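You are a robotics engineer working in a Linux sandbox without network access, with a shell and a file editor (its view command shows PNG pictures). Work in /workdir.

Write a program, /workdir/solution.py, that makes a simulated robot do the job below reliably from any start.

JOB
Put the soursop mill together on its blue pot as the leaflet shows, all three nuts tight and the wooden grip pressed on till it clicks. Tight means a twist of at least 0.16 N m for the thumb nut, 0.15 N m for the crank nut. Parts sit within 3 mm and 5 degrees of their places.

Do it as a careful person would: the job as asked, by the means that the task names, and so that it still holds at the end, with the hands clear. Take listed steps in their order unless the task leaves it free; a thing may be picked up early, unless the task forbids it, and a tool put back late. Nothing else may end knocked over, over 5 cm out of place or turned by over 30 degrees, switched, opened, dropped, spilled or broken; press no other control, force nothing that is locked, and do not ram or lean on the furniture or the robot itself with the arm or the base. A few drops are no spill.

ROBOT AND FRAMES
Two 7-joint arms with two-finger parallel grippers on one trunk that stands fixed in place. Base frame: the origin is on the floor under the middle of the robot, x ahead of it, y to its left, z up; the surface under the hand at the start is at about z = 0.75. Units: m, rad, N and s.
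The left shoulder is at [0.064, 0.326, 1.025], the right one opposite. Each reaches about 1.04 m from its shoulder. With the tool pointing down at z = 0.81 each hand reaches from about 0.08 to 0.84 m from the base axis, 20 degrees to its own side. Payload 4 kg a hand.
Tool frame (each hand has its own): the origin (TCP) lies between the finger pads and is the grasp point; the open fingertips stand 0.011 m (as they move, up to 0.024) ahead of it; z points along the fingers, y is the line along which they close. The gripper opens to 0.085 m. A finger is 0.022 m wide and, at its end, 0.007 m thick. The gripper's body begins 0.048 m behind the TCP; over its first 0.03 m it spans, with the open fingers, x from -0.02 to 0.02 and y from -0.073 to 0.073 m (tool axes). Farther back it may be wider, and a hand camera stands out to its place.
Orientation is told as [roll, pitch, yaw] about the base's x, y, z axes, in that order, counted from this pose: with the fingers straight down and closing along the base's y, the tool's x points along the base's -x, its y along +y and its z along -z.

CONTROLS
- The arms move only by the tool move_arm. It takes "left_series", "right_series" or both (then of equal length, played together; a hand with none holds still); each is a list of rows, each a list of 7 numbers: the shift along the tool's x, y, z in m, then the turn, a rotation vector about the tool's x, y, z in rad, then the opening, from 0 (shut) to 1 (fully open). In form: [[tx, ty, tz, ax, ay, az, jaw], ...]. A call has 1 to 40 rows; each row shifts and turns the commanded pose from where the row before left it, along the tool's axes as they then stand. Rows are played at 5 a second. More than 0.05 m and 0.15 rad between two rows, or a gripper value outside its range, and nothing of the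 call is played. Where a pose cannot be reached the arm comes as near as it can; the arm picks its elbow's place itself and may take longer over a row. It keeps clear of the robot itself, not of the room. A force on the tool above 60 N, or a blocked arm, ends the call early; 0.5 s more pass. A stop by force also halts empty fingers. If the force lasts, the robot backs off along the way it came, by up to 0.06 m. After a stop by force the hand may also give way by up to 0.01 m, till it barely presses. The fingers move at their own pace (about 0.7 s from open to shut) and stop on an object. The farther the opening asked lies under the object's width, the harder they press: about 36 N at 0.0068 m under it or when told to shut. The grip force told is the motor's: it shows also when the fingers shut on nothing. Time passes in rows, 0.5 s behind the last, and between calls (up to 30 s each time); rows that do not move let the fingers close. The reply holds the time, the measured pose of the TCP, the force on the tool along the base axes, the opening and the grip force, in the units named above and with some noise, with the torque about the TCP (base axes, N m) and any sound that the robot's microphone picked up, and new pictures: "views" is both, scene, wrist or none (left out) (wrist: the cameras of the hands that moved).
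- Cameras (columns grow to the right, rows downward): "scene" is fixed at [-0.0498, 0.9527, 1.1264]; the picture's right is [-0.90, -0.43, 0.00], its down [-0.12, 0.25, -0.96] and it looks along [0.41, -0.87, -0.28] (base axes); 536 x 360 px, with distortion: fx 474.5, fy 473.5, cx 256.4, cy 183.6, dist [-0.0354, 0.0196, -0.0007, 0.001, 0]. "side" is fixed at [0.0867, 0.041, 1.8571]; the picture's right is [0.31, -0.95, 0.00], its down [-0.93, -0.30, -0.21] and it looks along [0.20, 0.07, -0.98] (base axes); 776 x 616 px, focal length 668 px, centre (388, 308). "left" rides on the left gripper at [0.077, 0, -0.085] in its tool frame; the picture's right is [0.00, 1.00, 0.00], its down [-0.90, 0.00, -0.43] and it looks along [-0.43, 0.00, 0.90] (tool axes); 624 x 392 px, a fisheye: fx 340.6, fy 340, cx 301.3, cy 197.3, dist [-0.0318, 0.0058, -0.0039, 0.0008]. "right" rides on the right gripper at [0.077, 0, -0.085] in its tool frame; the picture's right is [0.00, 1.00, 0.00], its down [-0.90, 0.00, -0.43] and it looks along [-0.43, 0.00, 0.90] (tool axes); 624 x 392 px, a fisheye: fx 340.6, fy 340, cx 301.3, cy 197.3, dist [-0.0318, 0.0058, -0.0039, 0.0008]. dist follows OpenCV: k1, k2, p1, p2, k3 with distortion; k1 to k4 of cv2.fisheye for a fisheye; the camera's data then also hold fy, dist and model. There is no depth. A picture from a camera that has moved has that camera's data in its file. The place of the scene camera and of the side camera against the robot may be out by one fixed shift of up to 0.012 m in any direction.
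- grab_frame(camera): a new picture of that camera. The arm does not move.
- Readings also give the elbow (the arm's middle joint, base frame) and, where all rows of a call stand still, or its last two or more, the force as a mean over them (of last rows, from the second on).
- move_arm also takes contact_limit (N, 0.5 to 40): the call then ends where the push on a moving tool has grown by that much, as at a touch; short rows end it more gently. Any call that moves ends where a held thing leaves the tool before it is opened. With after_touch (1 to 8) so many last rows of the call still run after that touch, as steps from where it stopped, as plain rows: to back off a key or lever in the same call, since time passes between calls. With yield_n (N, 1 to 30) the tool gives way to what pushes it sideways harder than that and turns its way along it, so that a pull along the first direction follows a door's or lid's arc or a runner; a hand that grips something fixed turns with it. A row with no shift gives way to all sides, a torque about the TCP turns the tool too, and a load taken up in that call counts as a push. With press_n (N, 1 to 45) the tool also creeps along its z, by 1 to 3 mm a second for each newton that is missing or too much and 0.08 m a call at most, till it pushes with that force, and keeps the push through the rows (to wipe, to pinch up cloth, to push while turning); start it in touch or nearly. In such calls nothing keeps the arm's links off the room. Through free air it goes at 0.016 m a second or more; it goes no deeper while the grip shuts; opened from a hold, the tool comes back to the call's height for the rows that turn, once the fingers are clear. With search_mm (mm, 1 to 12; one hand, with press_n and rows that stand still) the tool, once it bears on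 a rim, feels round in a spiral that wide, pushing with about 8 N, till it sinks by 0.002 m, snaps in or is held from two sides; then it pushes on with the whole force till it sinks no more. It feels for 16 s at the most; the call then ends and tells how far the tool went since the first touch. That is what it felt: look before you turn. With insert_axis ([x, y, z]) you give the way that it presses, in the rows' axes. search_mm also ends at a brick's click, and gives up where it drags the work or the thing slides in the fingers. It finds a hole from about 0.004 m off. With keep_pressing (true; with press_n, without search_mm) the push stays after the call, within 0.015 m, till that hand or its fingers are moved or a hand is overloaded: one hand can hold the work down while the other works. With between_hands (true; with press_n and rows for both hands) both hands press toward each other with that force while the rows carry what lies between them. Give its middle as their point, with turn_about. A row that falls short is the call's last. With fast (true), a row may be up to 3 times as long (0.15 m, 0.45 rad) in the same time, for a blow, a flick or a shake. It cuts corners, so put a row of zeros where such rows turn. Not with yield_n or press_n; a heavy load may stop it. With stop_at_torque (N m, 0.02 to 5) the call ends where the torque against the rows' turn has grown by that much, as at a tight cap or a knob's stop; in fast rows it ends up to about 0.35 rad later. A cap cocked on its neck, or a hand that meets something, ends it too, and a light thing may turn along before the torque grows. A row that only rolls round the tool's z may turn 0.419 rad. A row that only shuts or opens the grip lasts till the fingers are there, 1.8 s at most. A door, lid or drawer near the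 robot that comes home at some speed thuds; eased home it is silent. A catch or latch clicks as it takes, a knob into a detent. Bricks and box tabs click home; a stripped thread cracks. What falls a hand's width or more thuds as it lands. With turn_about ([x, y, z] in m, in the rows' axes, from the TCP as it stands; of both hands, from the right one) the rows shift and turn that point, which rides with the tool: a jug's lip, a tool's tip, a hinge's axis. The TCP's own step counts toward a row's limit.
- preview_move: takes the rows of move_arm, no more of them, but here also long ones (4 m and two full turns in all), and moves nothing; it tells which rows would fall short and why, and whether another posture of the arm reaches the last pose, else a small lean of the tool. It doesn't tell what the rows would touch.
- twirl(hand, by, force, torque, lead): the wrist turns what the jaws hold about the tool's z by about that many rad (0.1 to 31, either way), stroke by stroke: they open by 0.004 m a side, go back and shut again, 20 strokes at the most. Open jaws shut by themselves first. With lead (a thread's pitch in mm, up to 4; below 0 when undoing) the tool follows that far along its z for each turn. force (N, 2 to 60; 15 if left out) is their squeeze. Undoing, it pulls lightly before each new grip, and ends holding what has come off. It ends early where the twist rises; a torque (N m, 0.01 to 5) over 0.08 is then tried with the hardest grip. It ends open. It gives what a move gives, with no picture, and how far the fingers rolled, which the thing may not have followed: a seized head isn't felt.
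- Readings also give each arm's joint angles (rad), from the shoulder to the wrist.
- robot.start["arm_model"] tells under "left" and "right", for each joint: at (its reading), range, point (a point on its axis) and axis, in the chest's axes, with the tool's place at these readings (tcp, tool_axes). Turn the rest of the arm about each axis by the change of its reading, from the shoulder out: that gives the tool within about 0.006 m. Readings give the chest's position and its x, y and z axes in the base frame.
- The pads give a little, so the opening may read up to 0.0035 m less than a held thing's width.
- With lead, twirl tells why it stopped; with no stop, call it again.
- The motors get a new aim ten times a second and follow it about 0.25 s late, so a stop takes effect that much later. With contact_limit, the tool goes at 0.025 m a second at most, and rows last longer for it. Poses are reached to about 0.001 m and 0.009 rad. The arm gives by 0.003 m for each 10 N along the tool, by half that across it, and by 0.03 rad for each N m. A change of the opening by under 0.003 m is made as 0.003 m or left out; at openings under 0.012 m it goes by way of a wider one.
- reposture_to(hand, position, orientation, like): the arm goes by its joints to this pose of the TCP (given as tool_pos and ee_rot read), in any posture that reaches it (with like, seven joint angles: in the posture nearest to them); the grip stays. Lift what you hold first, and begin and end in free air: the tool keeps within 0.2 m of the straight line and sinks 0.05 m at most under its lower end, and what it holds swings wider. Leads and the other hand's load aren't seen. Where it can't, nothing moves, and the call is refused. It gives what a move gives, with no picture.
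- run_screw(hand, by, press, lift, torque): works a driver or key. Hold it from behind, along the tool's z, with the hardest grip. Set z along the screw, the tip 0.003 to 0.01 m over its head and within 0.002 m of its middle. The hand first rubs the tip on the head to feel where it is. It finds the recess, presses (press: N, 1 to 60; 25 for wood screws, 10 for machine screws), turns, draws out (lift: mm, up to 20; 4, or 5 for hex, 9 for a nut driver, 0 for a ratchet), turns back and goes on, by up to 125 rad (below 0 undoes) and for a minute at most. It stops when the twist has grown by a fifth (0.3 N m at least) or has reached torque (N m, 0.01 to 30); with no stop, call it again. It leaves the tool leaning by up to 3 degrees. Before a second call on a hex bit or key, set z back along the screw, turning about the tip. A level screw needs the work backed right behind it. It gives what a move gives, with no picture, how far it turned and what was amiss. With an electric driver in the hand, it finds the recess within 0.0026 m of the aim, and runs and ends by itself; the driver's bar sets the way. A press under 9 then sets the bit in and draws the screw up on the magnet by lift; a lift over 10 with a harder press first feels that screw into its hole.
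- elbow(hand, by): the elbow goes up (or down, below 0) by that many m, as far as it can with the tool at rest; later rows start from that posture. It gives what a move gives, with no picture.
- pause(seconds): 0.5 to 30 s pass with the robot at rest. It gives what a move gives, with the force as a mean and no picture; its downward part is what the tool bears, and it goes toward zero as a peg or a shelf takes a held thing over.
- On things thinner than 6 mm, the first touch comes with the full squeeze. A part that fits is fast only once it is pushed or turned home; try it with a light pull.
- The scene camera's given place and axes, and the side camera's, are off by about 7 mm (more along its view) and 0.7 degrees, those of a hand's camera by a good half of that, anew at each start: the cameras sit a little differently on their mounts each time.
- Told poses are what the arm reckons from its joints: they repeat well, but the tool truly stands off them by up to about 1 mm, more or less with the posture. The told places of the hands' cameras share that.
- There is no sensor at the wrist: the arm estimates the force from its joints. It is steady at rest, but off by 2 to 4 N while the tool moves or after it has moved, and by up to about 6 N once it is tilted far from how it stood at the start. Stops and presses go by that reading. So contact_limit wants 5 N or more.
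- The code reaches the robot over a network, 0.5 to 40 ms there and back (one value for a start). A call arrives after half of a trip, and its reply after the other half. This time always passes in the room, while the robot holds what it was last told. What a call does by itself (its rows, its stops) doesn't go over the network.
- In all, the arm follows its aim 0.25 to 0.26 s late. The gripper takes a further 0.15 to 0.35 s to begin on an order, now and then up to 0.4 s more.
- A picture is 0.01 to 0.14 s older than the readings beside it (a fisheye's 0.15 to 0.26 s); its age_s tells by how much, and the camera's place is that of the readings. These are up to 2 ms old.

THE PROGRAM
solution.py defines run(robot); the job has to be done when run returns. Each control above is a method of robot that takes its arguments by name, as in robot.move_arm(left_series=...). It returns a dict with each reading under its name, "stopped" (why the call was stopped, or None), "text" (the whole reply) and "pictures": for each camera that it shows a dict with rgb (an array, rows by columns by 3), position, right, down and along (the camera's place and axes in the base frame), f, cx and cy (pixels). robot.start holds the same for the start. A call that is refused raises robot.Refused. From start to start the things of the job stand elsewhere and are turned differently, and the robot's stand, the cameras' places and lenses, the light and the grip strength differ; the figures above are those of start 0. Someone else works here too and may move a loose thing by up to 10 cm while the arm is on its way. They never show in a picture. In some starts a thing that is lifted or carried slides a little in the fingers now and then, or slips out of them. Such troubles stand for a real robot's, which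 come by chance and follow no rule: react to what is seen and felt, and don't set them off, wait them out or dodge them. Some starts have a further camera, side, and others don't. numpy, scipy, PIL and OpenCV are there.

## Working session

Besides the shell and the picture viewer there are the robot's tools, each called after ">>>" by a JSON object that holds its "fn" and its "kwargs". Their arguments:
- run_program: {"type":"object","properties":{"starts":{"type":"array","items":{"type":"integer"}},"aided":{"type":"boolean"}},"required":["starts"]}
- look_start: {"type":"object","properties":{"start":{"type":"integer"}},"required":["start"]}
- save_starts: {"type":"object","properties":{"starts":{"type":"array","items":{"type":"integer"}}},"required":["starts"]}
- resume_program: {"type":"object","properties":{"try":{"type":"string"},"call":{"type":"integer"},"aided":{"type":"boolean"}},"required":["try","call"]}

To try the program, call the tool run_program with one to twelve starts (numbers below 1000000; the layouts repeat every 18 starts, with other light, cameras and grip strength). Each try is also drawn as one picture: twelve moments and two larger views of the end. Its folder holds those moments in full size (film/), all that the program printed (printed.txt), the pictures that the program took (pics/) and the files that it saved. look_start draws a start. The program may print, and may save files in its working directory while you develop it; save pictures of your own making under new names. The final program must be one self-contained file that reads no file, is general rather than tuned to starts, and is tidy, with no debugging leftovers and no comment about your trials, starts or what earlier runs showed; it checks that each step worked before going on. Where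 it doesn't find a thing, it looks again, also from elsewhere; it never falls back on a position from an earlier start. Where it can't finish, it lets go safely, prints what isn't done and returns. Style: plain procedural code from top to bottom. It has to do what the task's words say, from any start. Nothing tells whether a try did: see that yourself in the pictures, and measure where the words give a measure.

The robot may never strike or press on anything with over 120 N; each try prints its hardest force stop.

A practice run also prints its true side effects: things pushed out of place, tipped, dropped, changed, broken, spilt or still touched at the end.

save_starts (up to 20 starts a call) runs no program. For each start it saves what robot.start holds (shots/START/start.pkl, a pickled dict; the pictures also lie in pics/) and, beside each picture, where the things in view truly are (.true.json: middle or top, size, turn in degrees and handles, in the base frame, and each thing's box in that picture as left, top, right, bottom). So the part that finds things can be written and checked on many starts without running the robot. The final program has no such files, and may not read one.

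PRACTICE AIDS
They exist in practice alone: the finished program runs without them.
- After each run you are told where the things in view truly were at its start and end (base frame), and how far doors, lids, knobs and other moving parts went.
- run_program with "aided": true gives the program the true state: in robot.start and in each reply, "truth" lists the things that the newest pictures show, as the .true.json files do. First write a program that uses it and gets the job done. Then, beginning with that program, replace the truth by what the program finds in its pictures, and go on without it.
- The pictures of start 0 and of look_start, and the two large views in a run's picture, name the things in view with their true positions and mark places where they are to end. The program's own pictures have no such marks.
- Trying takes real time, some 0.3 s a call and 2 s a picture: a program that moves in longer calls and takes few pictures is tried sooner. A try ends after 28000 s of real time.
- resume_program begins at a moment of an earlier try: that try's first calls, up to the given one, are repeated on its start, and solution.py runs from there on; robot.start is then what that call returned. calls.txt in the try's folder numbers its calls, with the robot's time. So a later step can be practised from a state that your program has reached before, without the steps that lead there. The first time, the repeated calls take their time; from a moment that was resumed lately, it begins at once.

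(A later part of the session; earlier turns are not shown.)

```bash
cd /workdir && for s in 49 46 57 45; do echo == $s; grep STATE runs/020_start$s/log.txt | cut -c1-220; done
```

```text
== 49
[482 803s] STATE start hop -104 rotor 81/t0 crank 81/t5/z903 off 0 nut-rotor 104 z917
[486 812s] STATE {'by': 1.5, 'torque': 0.1} rolled 86 total 1.5  hop -104 rotor 80/t0 crank 80/t5/z903 off 0 nut-rotor 19 z917
[490 828s] STATE {'by': 1.5, 'torque': 0.1} rolled 86 total 3.0  hop -104 rotor 80/t0 crank 80/t5/z903 off 0 nut-rotor 293 z916
[494 856s] STATE {'by': 3, 'torque': 0.1} rolled 172 total 6.0  hop -104 rotor 80/t0 crank 80/t5/z903 off 0 nut-rotor 122 z916
[498 918s] STATE {'by': 12, 'torque': 0.1} rolled 688 total 18.0  hop -104 rotor 80/t0 crank 80/t5/z903 off 0 nut-rotor 156 z914
[502 979s] STATE {'by': 12, 'torque': 0.1} rolled 688 total 30.0  hop -104 rotor 79/t0 crank 80/t5/z903 off 1 nut-rotor 191 z912
[506 990s] STATE {'by': 2, 'torque': 0.1} rolled 115 total 32.0  hop -104 rotor 79/t1 crank 80/t5/z903 off 1 nut-rotor 78 z912
[510 1016s] STATE {'by': 2, 'torque': 0.1} rolled 115 total 34.0  hop -104 rotor 78/t3 crank 80/t5/z903 off 2 nut-rotor 324 z912
[514 1032s] STATE {'by': 0.8, 'torque': 0.06} rolled 19 total 34.4 the twist at the wrist rose to hop -104 rotor 79/t3 crank 80/t5/z903 off 1 nut-rotor 299 z912
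[518 1049s] STATE {'by': 0.6, 'torque': 0.1, 'force': 40} rolled 34 total 35.0  hop -104 rotor 79/t3 crank 80/t5/z903 off 1 nut-rotor 265 z912
[522 1065s] STATE {'by': 0.6, 'torque': 0.15, 'force': 40} rolled 34 total 35.6  hop -104 rotor 79/t3 crank 80/t5/z903 off 1 nut-rotor 230 z912
[526 1073s] STATE {'by': 0.6, 'torque': 0.2, 'force': 40} rolled 34 total 36.1  hop -104 rotor 80/t3 crank 80/t4/z903 off 0 nut-rotor 195 z911
[530 1089s] STATE {'by': 0.6, 'torque': 0.28, 'force': 40} rolled 34 total 36.7  hop -104 rotor 80/t4 crank 80/t4/z903 off 0 nut-rotor 160 z911
[534 1104s] STATE {'by': 0.6, 'torque': 0.28, 'force': 40} rolled 34 total 37.3  hop -104 rotor 80/t4 crank 80/t4/z903 off 0 nut-rotor 125 z911
[539 1110s] STATE freed hop -104 rotor 80/t3 crank 80/t3/z904 off 0 nut-rotor 125 z911
== 46
[685 1137s] STATE start hop -112 rotor 75/t0 crank 74/t2/z904 off -1 nut-rotor 271 z917
[689 1146s] STATE {'by': 1.5, 'torque': 0.1} rolled 86 total 1.5  hop -112 rotor 70/t0 crank 74/t2/z904 off 4 nut-rotor 190 z917
[693 1162s] STATE {'by': 1.5, 'torque': 0.1} rolled 86 total 3.0  hop -112 rotor 70/t0 crank 74/t2/z904 off 4 nut-rotor 105 z916
[697 1189s] STATE {'by': 3, 'torque': 0.1} rolled 172 total 6.0  hop -112 rotor 70/t1 crank 74/t2/z904 off 4 nut-rotor 293 z916
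[701 1249s] STATE {'by': 12, 'torque': 0.1} rolled 688 total 18.0  hop -112 rotor 70/t0 crank 74/t2/z904 off 4 nut-rotor 326 z914
[705 1310s] STATE {'by': 12, 'torque': 0.1} rolled 688 total 30.0  hop -112 rotor 70/t0 crank 75/t2/z904 off 5 nut-rotor 0 z912
[709 1328s] STATE {'by': 2, 'torque': 0.1} rolled 115 total 32.0  hop -112 rotor 70/t0 crank 75/t2/z904 off 5 nut-rotor 245 z912
[713 1352s] STATE {'by': 2, 'torque': 0.1} rolled 115 total 34.0  hop -112 rotor 70/t0 crank 75/t2/z904 off 5 nut-rotor 130 z912
[717 1361s] STATE {'by': 0.8, 'torque': 0.06} rolled 46 total 34.8  hop -112 rotor 70/t0 crank 75/t2/z904 off 5 nut-rotor 85 z911
[721 1377s] STATE {'by': 0.8, 'torque': 0.06} rolled 46 total 35.6  hop -112 rotor 69/t1 crank 75/t2/z904 off 6 nut-rotor 40 z911
[725 1402s] STATE {'by': 0.8, 'torque': 0.06} rolled 46 total 36.4  hop -112 rotor 68/t2 crank 75/t2/z904 off 7 nut-rotor 346 z911
[729 1425s] STATE {'by': 0.8, 'torque': 0.06} rolled 25 total 36.9 the twist at the wrist rose to hop -112 rotor 70/t2 crank 75/t2/z904 off 5 nut-rotor 306 z911
[733 1448s] STATE {'by': 0.6, 'torque': 0.1, 'force': 40} rolled 16 total 37.2 the twist at the wrist rose to hop -112 rotor 70/t2 crank 75/t2/z904 off 5 nut-rotor 279 z911
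[737 1470s] STATE {'by': 0.6, 'torque': 0.15, 'force': 40} rolled 2 total 37.2 the twist at the wrist rose to hop -112 rotor 70/t2 crank 75/t2/z904 off 5 nut-rotor 270 z911
[741 1485s] STATE {'by': 0.6, 'torque': 0.2, 'force': 40} rolled 1 total 37.2 the twist at the wrist rose to hop -112 rotor 70/t2 crank 75/t2/z904 off 5 nut-rotor 259 z911
[745 1499s] STATE {'by': 0.6, 'torque': 0.28, 'force': 40} rolled 2 total 37.2 the twist at the wrist rose to hop -112 rotor 70/t2 crank 75/t2/z904 off 5 nut-rotor 252 z911
[749 1514s] STATE {'by': 0.6, 'torque': 0.28, 'force': 40} rolled 11 total 37.4 the twist at the wrist rose to hop -112 rotor 68/t2 crank 75/t2/z904 off 7 nut-rotor 238 z911
[754 1519s] STATE freed hop -112 rotor 68/t2 crank 75/t2/z904 off 7 nut-rotor 238 z911
== 57
[531 878s] STATE start hop -106 rotor 81/t1 crank 81/t6/z902 off 0 nut-rotor 179 z917
[535 887s] STATE {'by': 1.5, 'torque': 0.1} rolled 86 total 1.5  hop -106 rotor 77/t1 crank 77/t6/z903 off 0 nut-rotor 97 z917
[539 903s] STATE {'by': 1.5, 'torque': 0.1} rolled 86 total 3.0  hop -106 rotor 77/t1 crank 77/t6/z903 off 0 nut-rotor 13 z917
[543 932s] STATE {'by': 3, 'torque': 0.1} rolled 172 total 6.0  hop -106 rotor 76/t1 crank 76/t7/z902 off 0 nut-rotor 205 z916
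[547 992s] STATE {'by': 12, 'torque': 0.1} rolled 688 total 18.0  hop -106 rotor 73/t0 crank 76/t3/z904 off 3 nut-rotor 248 z914
[551 1053s] STATE {'by': 12, 'torque': 0.1} rolled 688 total 30.0  hop -106 rotor 70/t1 crank 77/t1/z904 off 7 nut-rotor 286 z912
[555 1064s] STATE {'by': 2, 'torque': 0.1} rolled 115 total 32.0  hop -106 rotor 69/t1 crank 76/t1/z905 off 7 nut-rotor 173 z912
[559 1087s] STATE {'by': 2, 'torque': 0.1} rolled 115 total 34.0  hop -106 rotor 70/t1 crank 77/t1/z905 off 7 nut-rotor 60 z912
[563 1095s] STATE {'by': 0.8, 'torque': 0.06} rolled 46 total 34.8  hop -106 rotor 70/t0 crank 76/t1/z905 off 6 nut-rotor 15 z912
[567 1110s] STATE {'by': 0.8, 'torque': 0.06} rolled 46 total 35.6  hop -106 rotor 71/t0 crank 76/t2/z904 off 5 nut-rotor 331 z911
[571 1126s] STATE {'by': 0.8, 'torque': 0.06} rolled 46 total 36.4  hop -106 rotor 70/t0 crank 76/t1/z905 off 6 nut-rotor 287 z911
[575 1140s] STATE {'by': 0.8, 'torque': 0.06} rolled 46 total 37.2  hop -106 rotor 70/t0 crank 76/t1/z905 off 6 nut-rotor 242 z911
[579 1156s] STATE {'by': 0.8, 'torque': 0.06} rolled 46 total 38.0  hop -106 rotor 69/t0 crank 76/t0/z905 off 7 nut-rotor 198 z911
[583 1177s] STATE {'by': 0.8, 'torque': 0.06} rolled 10 total 38.2 the twist at the wrist rose to hop -106 rotor 72/t2 crank 79/t2/z904 off 7 nut-rotor 170 z911
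[587 1192s] STATE {'by': 0.6, 'torque': 0.1, 'force': 40} rolled 34 total 38.8  hop -106 rotor 68/t2 crank 76/t2/z904 off 8 nut-rotor 135 z911
[591 1208s] STATE {'by': 0.6, 'torque': 0.15, 'force': 40} rolled 34 total 39.4  hop -106 rotor 68/t2 crank 76/t2/z904 off 8 nut-rotor 101 z911
[595 1224s] STATE {'by': 0.6, 'torque': 0.2, 'force': 40} rolled 34 total 40.0  hop -106 rotor 67/t2 crank 76/t2/z904 off 9 nut-rotor 68 z911
[599 1231s] STATE {'by': 0.6, 'torque': 0.28, 'force': 40} rolled 34 total 40.6  hop -106 rotor 67/t2 crank 76/t2/z904 off 9 nut-rotor 35 z911
[603 1247s] STATE {'by': 0.6, 'torque': 0.28, 'force': 40} rolled 34 total 41.2  hop -106 rotor 66/t2 crank 76/t2/z904 off 10 nut-rotor 2 z911
[608 1252s] STATE freed hop -106 rotor 66/t2 crank 76/t2/z904 off 10 nut-rotor 2 z911
== 45
[578 962s] STATE start hop 65 rotor -113/t2 crank 67/t7/z902 off 0 nut-rotor 77 z917
[582 970s] STATE {'by': 1.5, 'torque': 0.1} rolled 86 total 1.5  hop 65 rotor -118/t1 crank 62/t6/z903 off 0 nut-rotor 357 z917
[586 986s] STATE {'by': 1.5, 'torque': 0.1} rolled 86 total 3.0  hop 65 rotor -118/t1 crank 62/t6/z902 off 0 nut-rotor 273 z917
[590 1014s] STATE {'by': 3, 'torque': 0.1} rolled 172 total 6.0  hop 65 rotor -118/t1 crank 63/t5/z903 off 1 nut-rotor 104 z916
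[594 1077s] STATE {'by': 12, 'torque': 0.1} rolled 688 total 18.0  hop 65 rotor -124/t0 crank 62/t1/z904 off 6 nut-rotor 151 z914
[598 1140s] STATE {'by': 12, 'torque': 0.1} rolled 688 total 30.0  hop 65 rotor -124/t2 crank 61/t3/z904 off 5 nut-rotor 190 z912
[602 1150s] STATE {'by': 2, 'torque': 0.1} rolled 115 total 32.0  hop 65 rotor -124/t1 crank 61/t2/z904 off 5 nut-rotor 77 z912
[606 1174s] STATE {'by': 2, 'torque': 0.1} rolled 115 total 34.0  hop 65 rotor -125/t0 crank 61/t2/z904 off 6 nut-rotor 325 z912
[610 1188s] STATE {'by': 0.8, 'torque': 0.06} rolled 46 total 34.8  hop 65 rotor -124/t1 crank 61/t2/z904 off 5 nut-rotor 279 z912
[614 1204s] STATE {'by': 0.8, 'torque': 0.06} rolled 46 total 35.6  hop 65 rotor -124/t1 crank 61/t2/z904 off 5 nut-rotor 238 z911
[618 1219s] STATE {'by': 0.8, 'torque': 0.06} rolled 46 total 36.4  hop 65 rotor -124/t0 crank 61/t1/z904 off 5 nut-rotor 193 z911
[622 1234s] STATE {'by': 0.8, 'torque': 0.06} rolled 46 total 37.2  hop 65 rotor -126/t0 crank 61/t0/z905 off 7 nut-rotor 150 z911
[626 1249s] STATE {'by': 0.8, 'torque': 0.06} rolled 46 total 38.0  hop 65 rotor -126/t0 crank 61/t0/z905 off 7 nut-rotor 105 z911
[630 1265s] STATE {'by': 0.8, 'torque': 0.06} rolled 46 total 38.9  hop 65 rotor -126/t0 crank 61/t0/z905 off 7 nut-rotor 61 z911
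[634 1281s] STATE {'by': 0.8, 'torque': 0.06} rolled 46 total 39.7  hop 65 rotor -127/t0 crank 61/t0/z905 off 8 nut-rotor 17 z911
[638 1297s] STATE {'by': 0.8, 'torque': 0.06} rolled 46 total 40.5  hop 65 rotor -126/t0 crank 62/t0/z904 off 8 nut-rotor 335 z911
[642 1318s] STATE {'by': 0.8, 'torque': 0.06} rolled 2 total 40.5 the twist at the wrist rose to hop 65 rotor -124/t2 crank 63/t2/z904 off 7 nut-rotor 317 z911
[646 1327s] STATE {'by': 0.6, 'torque': 0.1, 'force': 40} rolled 34 total 41.1  hop 65 rotor -127/t1 crank 62/t1/z904 off 9 nut-rotor 287 z911
[650 1342s] STATE {'by': 0.6, 'torque': 0.15, 'force': 40} rolled 34 total 41.7  hop 65 rotor -128/t1 crank 62/t1/z904 off 10 nut-rotor 254 z911
[654 1360s] STATE {'by': 0.6, 'torque': 0.2, 'force': 40} rolled 34 total 42.3  hop 65 rotor -129/t1 crank 62/t1/z904 off 11 nut-rotor 225 z911
[658 1368s] STATE {'by': 0.6, 'torque': 0.28, 'force': 40} rolled 34 total 42.9  hop 66 rotor -129/t1 crank 62/t1/z904 off 11 nut-rotor 194 z911
[662 1385s] STATE {'by': 0.6, 'torque': 0.28, 'force': 40} rolled 34 total 43.5  hop 66 rotor -132/t0 crank 62/t0/z904 off 14 nut-rotor 166 z911
[667 1390s] STATE freed hop 66 rotor -132/t0 crank 62/t0/z904 off 14 nut-rotor 166 z911
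```

```bash
cd /workdir && cat src/h_find.py; cat src/e_fit.py
```

```text
# ---------------------------------------------------------------- how a part lies

WAYS = {  # degrees: the tilts at which a part rests on a flat top, others at which it may be found, and its spins
    "left board": ([0], [], range(-32, 33, 4)), "right board": ([0], [], range(-32, 33, 4)),
    "leaflet": ([0], [], range(-24, 25, 2)), "hopper": ([0], [], range(0, 180, 6)),
    "sieve": ([0], [10, 20], [0]), "rotor": ([0], [15, 30, 45, 105], range(0, 180, 15)),
    "spring": ([0, 90], [], [0]), "bush": ([0, 90], [15, 30, 45, 65], [0]), "bar": ([0], [], range(0, 180, 5)),
    "first thumb nut": ([0, 180], [25, 45, 65, 90, 135], [0]), "second thumb nut": ([0, 180], [25, 45, 65, 90, 135], [0]),
    "crank": ([0, 90], [18, 36, 165], range(0, 360, 12)), "crank nut": ([0], [25, 45, 65, 90, 140, 170], [0, 30]),
    "grip": ([0, 85], [68, 102], [0]),
}


def lying_poses(name, lean):
    """Poses in which the part may lie on the plane z = 0 at this tilt, with its middle over the origin."""
    part, poses = PARTS[name], []
    for way in np.linspace(0, 2 * np.pi, max(1, round(24 * np.sin(lean))), endpoint=False):
        for spin in np.radians(WAYS[name][2]):
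            T = pose(turn=heading(way) * lean) @ pose(turn=UP * spin)
            height = apply(T, part.cloud)[:, 2]
            if name != "crank" or np.ptp(height) < 0.045:
                poses.append(shifted(T, -apply(T, part.middle) * [1, 1, 0] - UP * min(0, height.min())))
    return poses


def edge_field(view, blur):
    """The view's edge directions, spread over the pixels near them."""
    field = cv2.GaussianBlur(view.edges * view.usable[..., None], (0, 0), blur)
    return field / (np.hypot(field[..., :1], field[..., 1:]) + np.float32(0.5 / blur + 0.1))


def best_shifted(part, poses, views, step, reach, heights, keep):
    """The few of the poses that suit the views best, each shifted to where it suits them best."""
    side = np.arange(-round(reach / step), round(reach / step) + 1) * step
    shifts = np.stack(np.meshgrid(side, side, heights), -1).reshape(-1, 3)
    middle = apply(poses[0], part.middle)
    fields = [edge_field(view, max(0.8, 0.8 * step * view.focal[0] / np.linalg.norm(middle - view.pose[:3, 3])))
              for view in views]
    moves = [project(view, middle + shifts) - project(view, middle) for view in views]
    found = []
    for T in poses:
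        scores = []
        for view, field, move in zip(views, fields, moves):
            index, weights = contour(part, T, view, 48)
            pixels, n = pixels_and_normals(view, apply(T, part.points[index]), part.tangents[index] @ T[:3, :3].T)
            wanted = np.c_[n[:, 0] ** 2 - n[:, 1] ** 2, 2 * n[:, 0] * n[:, 1]] * (weights / (weights.sum() + 0.1))[:, None]
            scores.append(sample(field, pixels + move[:, None]).reshape(len(move), -1) @ wanted.ravel())
        scores = np.sqrt(np.maximum(scores, 0) + 0.05).sum(0)
        found.append((scores.max(), shifted(T, shifts[scores.argmax()])))
    return [T for _, T in sorted(found, key=lambda x: -x[0])[:keep]]


def misfit(name, T):
    """How far the part at T would float over all that could bear it, or be sunk in the table or a board."""
    points = apply(T, PARTS[name].cloud)
    height = (points[:, 2] - floor_under(points, -0.003)).min()
    if height < 0.003:
        return -height
    return min(height, cKDTree(points).query(obstacles(name), distance_upper_bound=0.02)[0].min())


def merit(name, T, views):
    """How well the pose suits every one of the views, and what the part lies on."""
    scores = [match(name, T, [view]) for view in views]
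    return (match(name, T, views) + np.mean(np.sqrt(scores)) ** 2) / 2 - 15 * max(0, misfit(name, T) - 0.003)


def scan(name, views, point, reach, levels=(TABLE, BOARD, RAILS)):
    """(merit, pose) of the part's likeliest pose with its middle near the point, at or a little over a level."""
    part, (resting, leaning, _) = PARTS[name], WAYS[name]
    step = float(np.clip(part.radius / 12, 0.0015, 0.008))
    spread = max(1.5, 1.2 * step * max(view.focal[0] / np.linalg.norm(point - view.pose[:3, 3]) for view in views))

    def fitted(poses, tipping, bonus=0.0):
        slack = [0.01, 0.01, 0.0003 + tipping / 30, tipping, tipping, 0.3]
        poses = [fit(name, T, views, slack, np.geomspace(spread, 1, 7)) for T in poses]
        return max(((merit(name, T, views) + bonus, T) for T in poses), key=lambda x: x[0])

    found = []
    for lean in resting + leaning:
        poses = [shifted(T, [point[0], point[1], levels[0]]) for T in lying_poses(name, np.radians(lean))]
        if lean in leaning:
            found.append(fitted(best_shifted(part, poses, views, step, reach, np.arange(0, 0.013, 0.004), 3), 0.3))
        for level in levels * (lean in resting):
            found.append(fitted(best_shifted(part, poses, views, step, reach, [level - levels[0]], 2), 0.002, 0.05))
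    best = max(found, key=lambda x: x[0])
    if leaning:
        middle, tips = apply(best[1], part.middle), np.radians(np.arange(-18, 19, 6))
        poses = [turned(best[1], best[1][:3, :3] @ [a, b, 0], middle) for a in tips for b in tips]
        found.append(fitted(best_shifted(part, poses, views, step / 2, 2.5 * step, step * np.arange(-2.5, 2.6, 0.5), 4), 0.3))
    return max(found, key=lambda x: x[0])


def recognise(name, views, point, reach):
    """As scan, but of less merit where the other kind of brass part suits the views better."""
    score, T = scan(name, views, point, reach)
    rival = {"bush": "first thumb nut", "first thumb nut": "bush", "second thumb nut": "bush"}.get(name)
    if rival and score > 0.3 and rival not in S.mounted and (name == "bush" or rival not in S.places):
        score -= 2 * max(0, scan(rival, views, apply(T, PARTS[name].middle), 0.005)[0] - score)
    if name == "hopper":
        T = fit(name, best_spin("ears", T, views, [(PARTS[name], T)], 90), views, [0.001, 0.001, 0.0003, 0.002, 0.002, 0.05])
    if name in ("spring", "bush") and T[:3, 2] @ (EASY - T[:3, 3]) < 0:
        T = T @ pose(2 * PARTS[name].middle, (0, np.pi, 0))
    if len(WAYS[name][2]) == 1:
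        T = spun(T, azimuth(T[2, :2]))
    return score, T


# ---------------------------------------------------------------- where the parts are

CELL = 0.002
GRID = np.stack(np.meshgrid(np.arange(0.2, 0.92, CELL), np.arange(-0.8, 0.7, CELL), indexing="ij"), -1)


def cells_at(z):
    return np.dstack([GRID, np.full(GRID.shape[:2], z)])


def ramp(value, low, high):
    return np.clip((value - low) / (high - low), 0, 1)


def tones(rgb):
    """Logarithms of red over green, of green over blue, and of brightness."""
    r, g, b = np.log(rgb + 8).transpose(2, 0, 1)
    return np.dstack([r - g, g - b, np.maximum(np.maximum(r, g), b)])


def likeness(view, look_of):
    """For each pixel, how much it has this look (0 to 1). Colours are judged against the table's wood."""
    tone = tones(view.smooth)
    pixels = project(view, cells_at(TABLE)[65:300:4, 150:690:4])
    table = sample(tone, pixels[in_sight(view, pixels)])
    warm = table[(table[:, 0] > 0.12) & (table[:, 0] < 0.45)]
    red, yellow, light = (tone - (np.median(warm, axis=0) if len(warm) > 20 else [0.24, 0.32, 5.0])).transpose(2, 0, 1)
    grey = ramp(-red, 0.04, 0.14) * ramp(-yellow, 0.0, 0.12)
    slope = np.sqrt(sum(cv2.Sobel(tone, cv2.CV_32F, *order, scale=1 / 8) ** 2 for order in ((1, 0), (0, 1))) @ np.ones(3, np.float32))
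    shade = cv2.medianBlur(np.uint8(np.clip(light * 80 + 150, 0, 255)), 31) / 80 - 150 / 80 - light
    alone = ramp(-cv2.blur(grey, (41, 41)), -0.55, -0.3)
    return {"busy": ramp(slope, 0.015, 0.06),
            "metal": ramp(slope, 0.015, 0.06) * cv2.dilate(grey, np.ones((3, 3))),
            "pale": grey * ramp(light, -0.3, -0.05) * ramp(red, -0.5, -0.35),
            "dark": grey * ramp(-light, 0.2, 0.6),
            "steel": grey * np.maximum(ramp(shade, 0.0, 0.3), alone) * ramp(cv2.blur(slope, (3, 3)), 0.02, 0.08),
            "navy": ramp(-yellow, 0.2, 0.4) * ramp(-light, 0.1, 0.5),
            "blue": ramp(-yellow, 0.45, 0.6) * ramp(-red, 0.35, 0.5),
            "red": ramp(red, 0.4, 0.7),
            "brown": ramp(red - 0.3 * yellow, 0.04, 0.12) * ramp(-red, -0.45, -0.3),
            "brass": ramp(yellow - 1.5 * red, 0.12, 0.35) * ramp(yellow, -0.15, 0.05)}[look_of]


def seen_from_above(views, images, z):
    """The mean of the images, redrawn on the level plane at height z, and how well each cell of it is seen."""
    total, weight = 0, 0
    for view, image in zip(views, images):
        pixels, rays = project(view, cells_at(z)), cells_at(z) - view.pose[:3, 3]
        good = in_sight(view, pixels) * ramp(-unit(rays)[..., 2], 0.5, 0.85)
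        total, weight = total + sample(image, pixels) * good, weight + good
    return (total / (weight + 1e-6)).astype(np.float32), np.minimum(weight * 3, 1).astype(np.float32)


def off_board_edges(z):
    cells = cells_at(z).reshape(-1, 3)
    return (floor_under(cells, -0.006) == floor_under(cells, 0.008)).reshape(GRID.shape[:2])


def find_table(views):
    """The cells of the table's top before the leaflet. The wall stands at its right edge."""
    busy, seen = seen_from_above(views, [likeness(view, "busy") for view in views], TABLE)
    x, y = GRID[..., 0], GRID[..., 1]
    middle = S.places["right board"][:2, 3]
    edges = []
    for axis, span in enumerate((np.abs(y - middle[1] - 0.35) < 0.5, np.abs(x - middle[0] - 0.05) < 0.2)):
        weight = seen * span * off_board_edges(TABLE)
        line, share = GRID[..., axis].mean(1 - axis), (busy * weight).sum(1 - axis) / (weight.sum(1 - axis) + 10)
        edges.append(max(line[(share > 0.6) & (line < middle[axis] - 0.13)], default=middle[axis] - 0.2))
    S.wall = edges[1] - 0.008
    return ((x > edges[0] + 0.004) & (y > edges[1] + 0.004) & (y < edges[1] + 1.23)
            & (apply(inv(S.places["leaflet"]), cells_at(TABLE))[..., 0] < -0.105))


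def contrast(value, seen, outline):
    """For each cell, by how much the value is greater inside an outline laid on it than just around that."""
    means = []
    for kernel in (outline <= 0, (outline > 0) & (outline < 0.012)):
        total, weight = (cv2.filter2D(image, -1, kernel / kernel.sum(), borderType=0) for image in (value * seen, seen))
        means.append(total / (0.5 + 0.5 * weight))
    return cv2.GaussianBlur(means[0] - 0.7 * means[1], (0, 0), 1)


SIGNS = {  # a thing's look, the height at which that shows, and where: half sides of an oblong, radii from and to around it
    "pot": ("navy", 0.818, 0, 0, 0.073, 0.081), "leaflet": ("pale", TABLE, 0.012, 0.21, 0, 0),
    "left board": ("pale", BOARD, 0.154, 0.134, 0, 0), "right board": ("pale", BOARD, 0.154, 0.134, 0, 0),
    "hopper": ("metal", 0.8235, 0, 0, 0.075, 0.085), "sieve": ("metal", 0.761, 0, 0, 0, 0.046),
    "rotor": ("red", 0.768, 0, 0, 0, 0.045), "bar": ("blue", 0.772, 0.1, 0.012, 0, 0),
    "grip": ("brown", 0.771, 0, 0, 0, 0.016), "crank nut": ("dark", 0.769, 0, 0, 0, 0.013),
    "bush": ("brass", 0.763, 0, 0, 0, 0.011), "first thumb nut": ("brass", 0.769, 0, 0, 0, 0.012),
    "second thumb nut": ("brass", 0.769, 0, 0, 0, 0.012), "spring": ("steel", 0.767, 0, 0, 0, 0.009),
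    "crank": ("metal", 0.768, 0.028, 0, 0, 0.017),
}


def likely_spots(name, views, where):
    """(likelihood, pose on the table)s, the likeliest first, at which the views show something with the thing's look."""
    look_of, z, a, b, inner, outer = SIGNS[name]
    value, seen = seen_from_above(views, [likeness(view, look_of) for view in views], z)
    if look_of == "metal":
        seen *= off_board_edges(z)
    if look_of in ("metal", "steel"):
        big = obstacles(name, *(set(PARTS) - {"pot", "hopper", "rotor", "bar"}))
        seen *= (cKDTree(big[:, :2]).query(GRID, distance_upper_bound=0.008)[0] > 1) * ndimage.binary_erosion(where, iterations=4)
    size = np.hypot(a, b) + outer
    x, y = (np.indices([2 * round(size / CELL) + 15] * 2) - round(size / CELL) - 7) * CELL
    yaws = np.radians([spin for spin in WAYS[name][2] if spin < 180] if a else [0])
    away = [np.hypot(np.maximum(abs(x * c + y * s) - a, 0), np.maximum(abs(y * c - x * s) - b, 0)) for c, s, _ in map(heading, yaws)]
    scores = np.array([contrast(value, seen, np.maximum(inner - d, d - outer)) for d in away]) * where
    score = scores.max(0)
    peaks = (score == ndimage.maximum_filter(score, int(max(size, 0.02) / CELL) | 1)) & (score > max(0.02, 0.5 * score.max()))
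    return [(score[i, j] / score.max(), pose([*GRID[i, j], TABLE], UP * yaws[scores[:, i, j].argmax()]))
            for i, j in sorted(np.argwhere(peaks), key=lambda ij: -score[tuple(ij)])]


def best_views(views, point, count=3):
    """The views that show the point best."""
    def quality(view):
        ring = point + 0.02 * np.array([heading(a) for a in range(6)] + [np.zeros(3)])
        return in_sight(view, project(view, ring)).mean() / np.linalg.norm(point - view.pose[:3, 3]) ** 2

    return [view for view in sorted(views, key=quality, reverse=True)[:count] if quality(view) > 0]


def middle_of(name):
    return apply(S.places[name], PARTS[name].middle)


def take_stock(views, wanted=None, afresh=False):
    """Find each loose part, the wanted one first, that is not known or no longer where it was."""
    loose = sorted((name for name in SIGNS if name in SEATS and name not in S.mounted), key=lambda name: name != wanted)
    for name in loose:
        if name in S.places and (afresh and PARTS[name].radius < 0.045
                                 or match(name, S.places[name], best_views(views, middle_of(name)), spread=2) < 0.3):
            del S.places[name]
    for name in (name for name in loose if name not in S.places):
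        unexplained, best = painted_out(views), 0.0
        for likely, spot in likely_spots(name, unexplained, S.table)[:5]:
            point = apply(spot, UP * (SIGNS[name][1] - TABLE))
            own_side = (point[1] > S.places["pot"][1, 3]) == (SEATS[name][0] == "left")
            near, bonus = best_views(unexplained, point), 0.5 * likely * (name != "bush") + 0.35 * own_side
            if near and best < bonus + 0.55 and not any(n == name and np.hypot(*(point - p)[:2]) < 0.02 for n, p in S.wrong):
                score, T = recognise(name, near, point, 0.008 + 0.4 * min(PARTS[name].radius, 0.05))
                if score > 0.25 and score + bonus > best:
                    best, S.places[name] = score + bonus, T


def find_fittings(views):
    """Find the boards, the leaflet and the table's edges; returns whether they were seen."""
    x, y = (GRID - S.places["pot"][:2, 3]).transpose(2, 0, 1)
    for name, where in zip((*BOARDS, "leaflet"), (y > 0.15, y < -0.15, (x > 0.09) & (np.abs(y) < 0.25))):
        spots = likely_spots(name, views, where & (x < 0.1 + 0.3 * (name == "leaflet")))
        if not spots:
            return False
        S.places[name] = spots[0][1] @ pose([0.085, 0, 0]) if name == "leaflet" else fit(
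            name, spots[0][1], views, [0.01, 0.01, 1e-4, 1e-4, 1e-4, 0.1], (6, 5, 4, 3, 2, 1.5, 1))
    S.places["stands"] = S.places["right board"]
    S.table = find_table(painted_out(views))
    return all(match(name, S.places[name], best_views(views, middle_of(name))) > 0.2 for name in BOARDS)


def look_round():
    """Find the pot, set the cameras right by it, and find everything else."""
    for again in range(3):
        overviews = {hand: survey(hand, again) for hand in HANDS}
        views = overviews["left"] + overviews["right"]
        spots = likely_spots("pot", views, (np.abs(GRID - [0.53, 0.03]) < [0.25, 0.35]).all(2))
        if spots:
            S.places["pot"] = spots[0][1]
            if all(calibrate(hand, overviews[hand]) for hand in HANDS[::-1]) and find_fittings(views):
                take_stock(views)
                return True
    raise Trouble("the pot and the boards were not made out")


def locate(hand, name):
    """Measure from close by how a loose part and its neighbours lie; search the table if it is not there."""
    for again in range(4):
        if name in S.places:
            point, distance = middle_of(name), 0.14 + 0.9 * PARTS[name].radius
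            views = circle(hand, point, distance)
            if len(views) < 2:
                views += circle(other(hand), point, distance)
            score, T = recognise(name, painted_out(views, name), point, 0.012) if views else (0, None)
            if score > 0.33:
                S.places[name] = T
                for near in neighbours(name, 0.05):
                    if match(near, S.places[near], painted_out(views, near)) < 0.4:
                        score, T = recognise(near, painted_out(views, near), middle_of(near), 0.008)
                        S.places[near] = T if score > 0.4 else S.places[near]
                return
            del S.places[name]
            S.wrong.append((name, point))
        S.searches[name] += 1
        if S.searches[name] > 7:
            break
        take_stock(survey(other(hand), again) + survey(hand, again), name, again > 0)
    S.wrong.clear()
    raise Trouble(f"the {name} was not found")


def neighbours(name, within):
    """The loose parts that lie within this distance of a part, the nearest first."""
    own = cKDTree(apply(S.places[name], PARTS[name].cloud))
    distance = {near: own.query(apply(T, PARTS[near].cloud))[0].min() for near, T in S.places.items()
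                if near in SEATS and near not in S.mounted and near != name}
    return [near for near in sorted(distance, key=distance.get) if distance[near] < within]


def match(name, T, views, screens=(), spread=1.2):
    """The share of the part's visible edges that lie on edges of the views (0 to 1)."""
    part, found, sought = PARTS[name], 0.0, 0.15 * len(views)
    for view in views:
        index, weights = contour(part, T, view, 160, screens)
        if len(index):
            pixels, normals = pixels_and_normals(view, apply(T, part.points[index]), part.tangents[index] @ T[:3, :3].T)
            weights = weights * in_sight(view, pixels)
            found += (nearest_edges(view, pixels, normals, spread)[1] * weights).sum()
            sought += 0.85 * weights.sum()
    return found / sought


def fit(name, start, views, slack, spreads=(4, 3, 2, 1.5, 1, 1), screens=(), prior=None, about=None):
    """The pose near start that lays the part's edges on those of the views.

    slack tells how far it may well shift along, and turn about, each axis (from prior, if that is given).
    """
    part, T = PARTS[name], start
    prior = start if prior is None else prior
    about = part.middle if about is None else np.asarray(about)
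    stiffness = 1 / np.array(slack, float) ** 2
    for spread in spreads:
        centre = apply(T, about)
        H, b = np.diag(stiffness), -stiffness * np.r_[centre - apply(prior, about), turn_of(T @ inv(prior))]
        for view in views:
            index, weights = contour(part, T, view, 200, screens)
            if len(index):
                offset, weights, J = edge_equations(view, apply(T, part.points[index]), part.tangents[index] @ T[:3, :3].T,
                                                    weights * 90 / (spread + 0.5), spread, centre)
                H, b = H + J.T @ (J * weights[:, None]), b + J.T @ (weights * offset)
        step = np.linalg.solve(H, b)
        T = shifted(turned(T, step[3:], centre), step[:3])
    return T


def best_spin(name, T, views, hiding, most=24):
    """T, turned about its own z axis by up to so many degrees, as suits the views best."""
    return max((spun(T, angle) for angle in np.radians(np.arange(-most, most + 1, 2))),
               key=lambda T: match(name, T, views, hiding, 2.5))


def fit_mount(hand, T, views):
    """Fit the camera's place on the hand, and the pot's pose, to views of the pot's rim from several sides."""
    rim, mount = PARTS["rim"], S.mount[hand]
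    stiffness = 1 / np.array([0.05, 0.05, 0.001] + [0.006] * 3 + [0.01] * 3) ** 2
    for spread in (10, 8, 8, 6, 5, 4, 3, 2, 2, 1.5, 1, 1):
        H, b = np.diag(stiffness), -stiffness * np.r_[0, 0, T[2, 3] - TABLE, mount[:3, 3], turn_of(mount)]
        for view in views:
            view.pose = view.tool @ CAMERA @ mount
            index, weights = contour(rim, T, view, 400)
            offset, weights, J = edge_equations(view, apply(T, rim.points[index]), rim.tangents[index] @ T[:3, :3].T,
                                                weights * 200 / (spread + 0.5), spread, view.pose[:3, 3])
            J = np.c_[J[:, :3], -J[:, :3] @ view.pose[:3, :3], -J[:, 3:] @ view.pose[:3, :3]]
            H, b = H + J.T @ (J * weights[:, None]), b + J.T @ (weights * offset)
        step = np.linalg.solve(H, b)
        T, mount = shifted(T, step[:3]), mount @ pose(step[3:6], step[6:])
    for view in views:
        view.pose = view.tool @ CAMERA @ mount
    return T, mount
```

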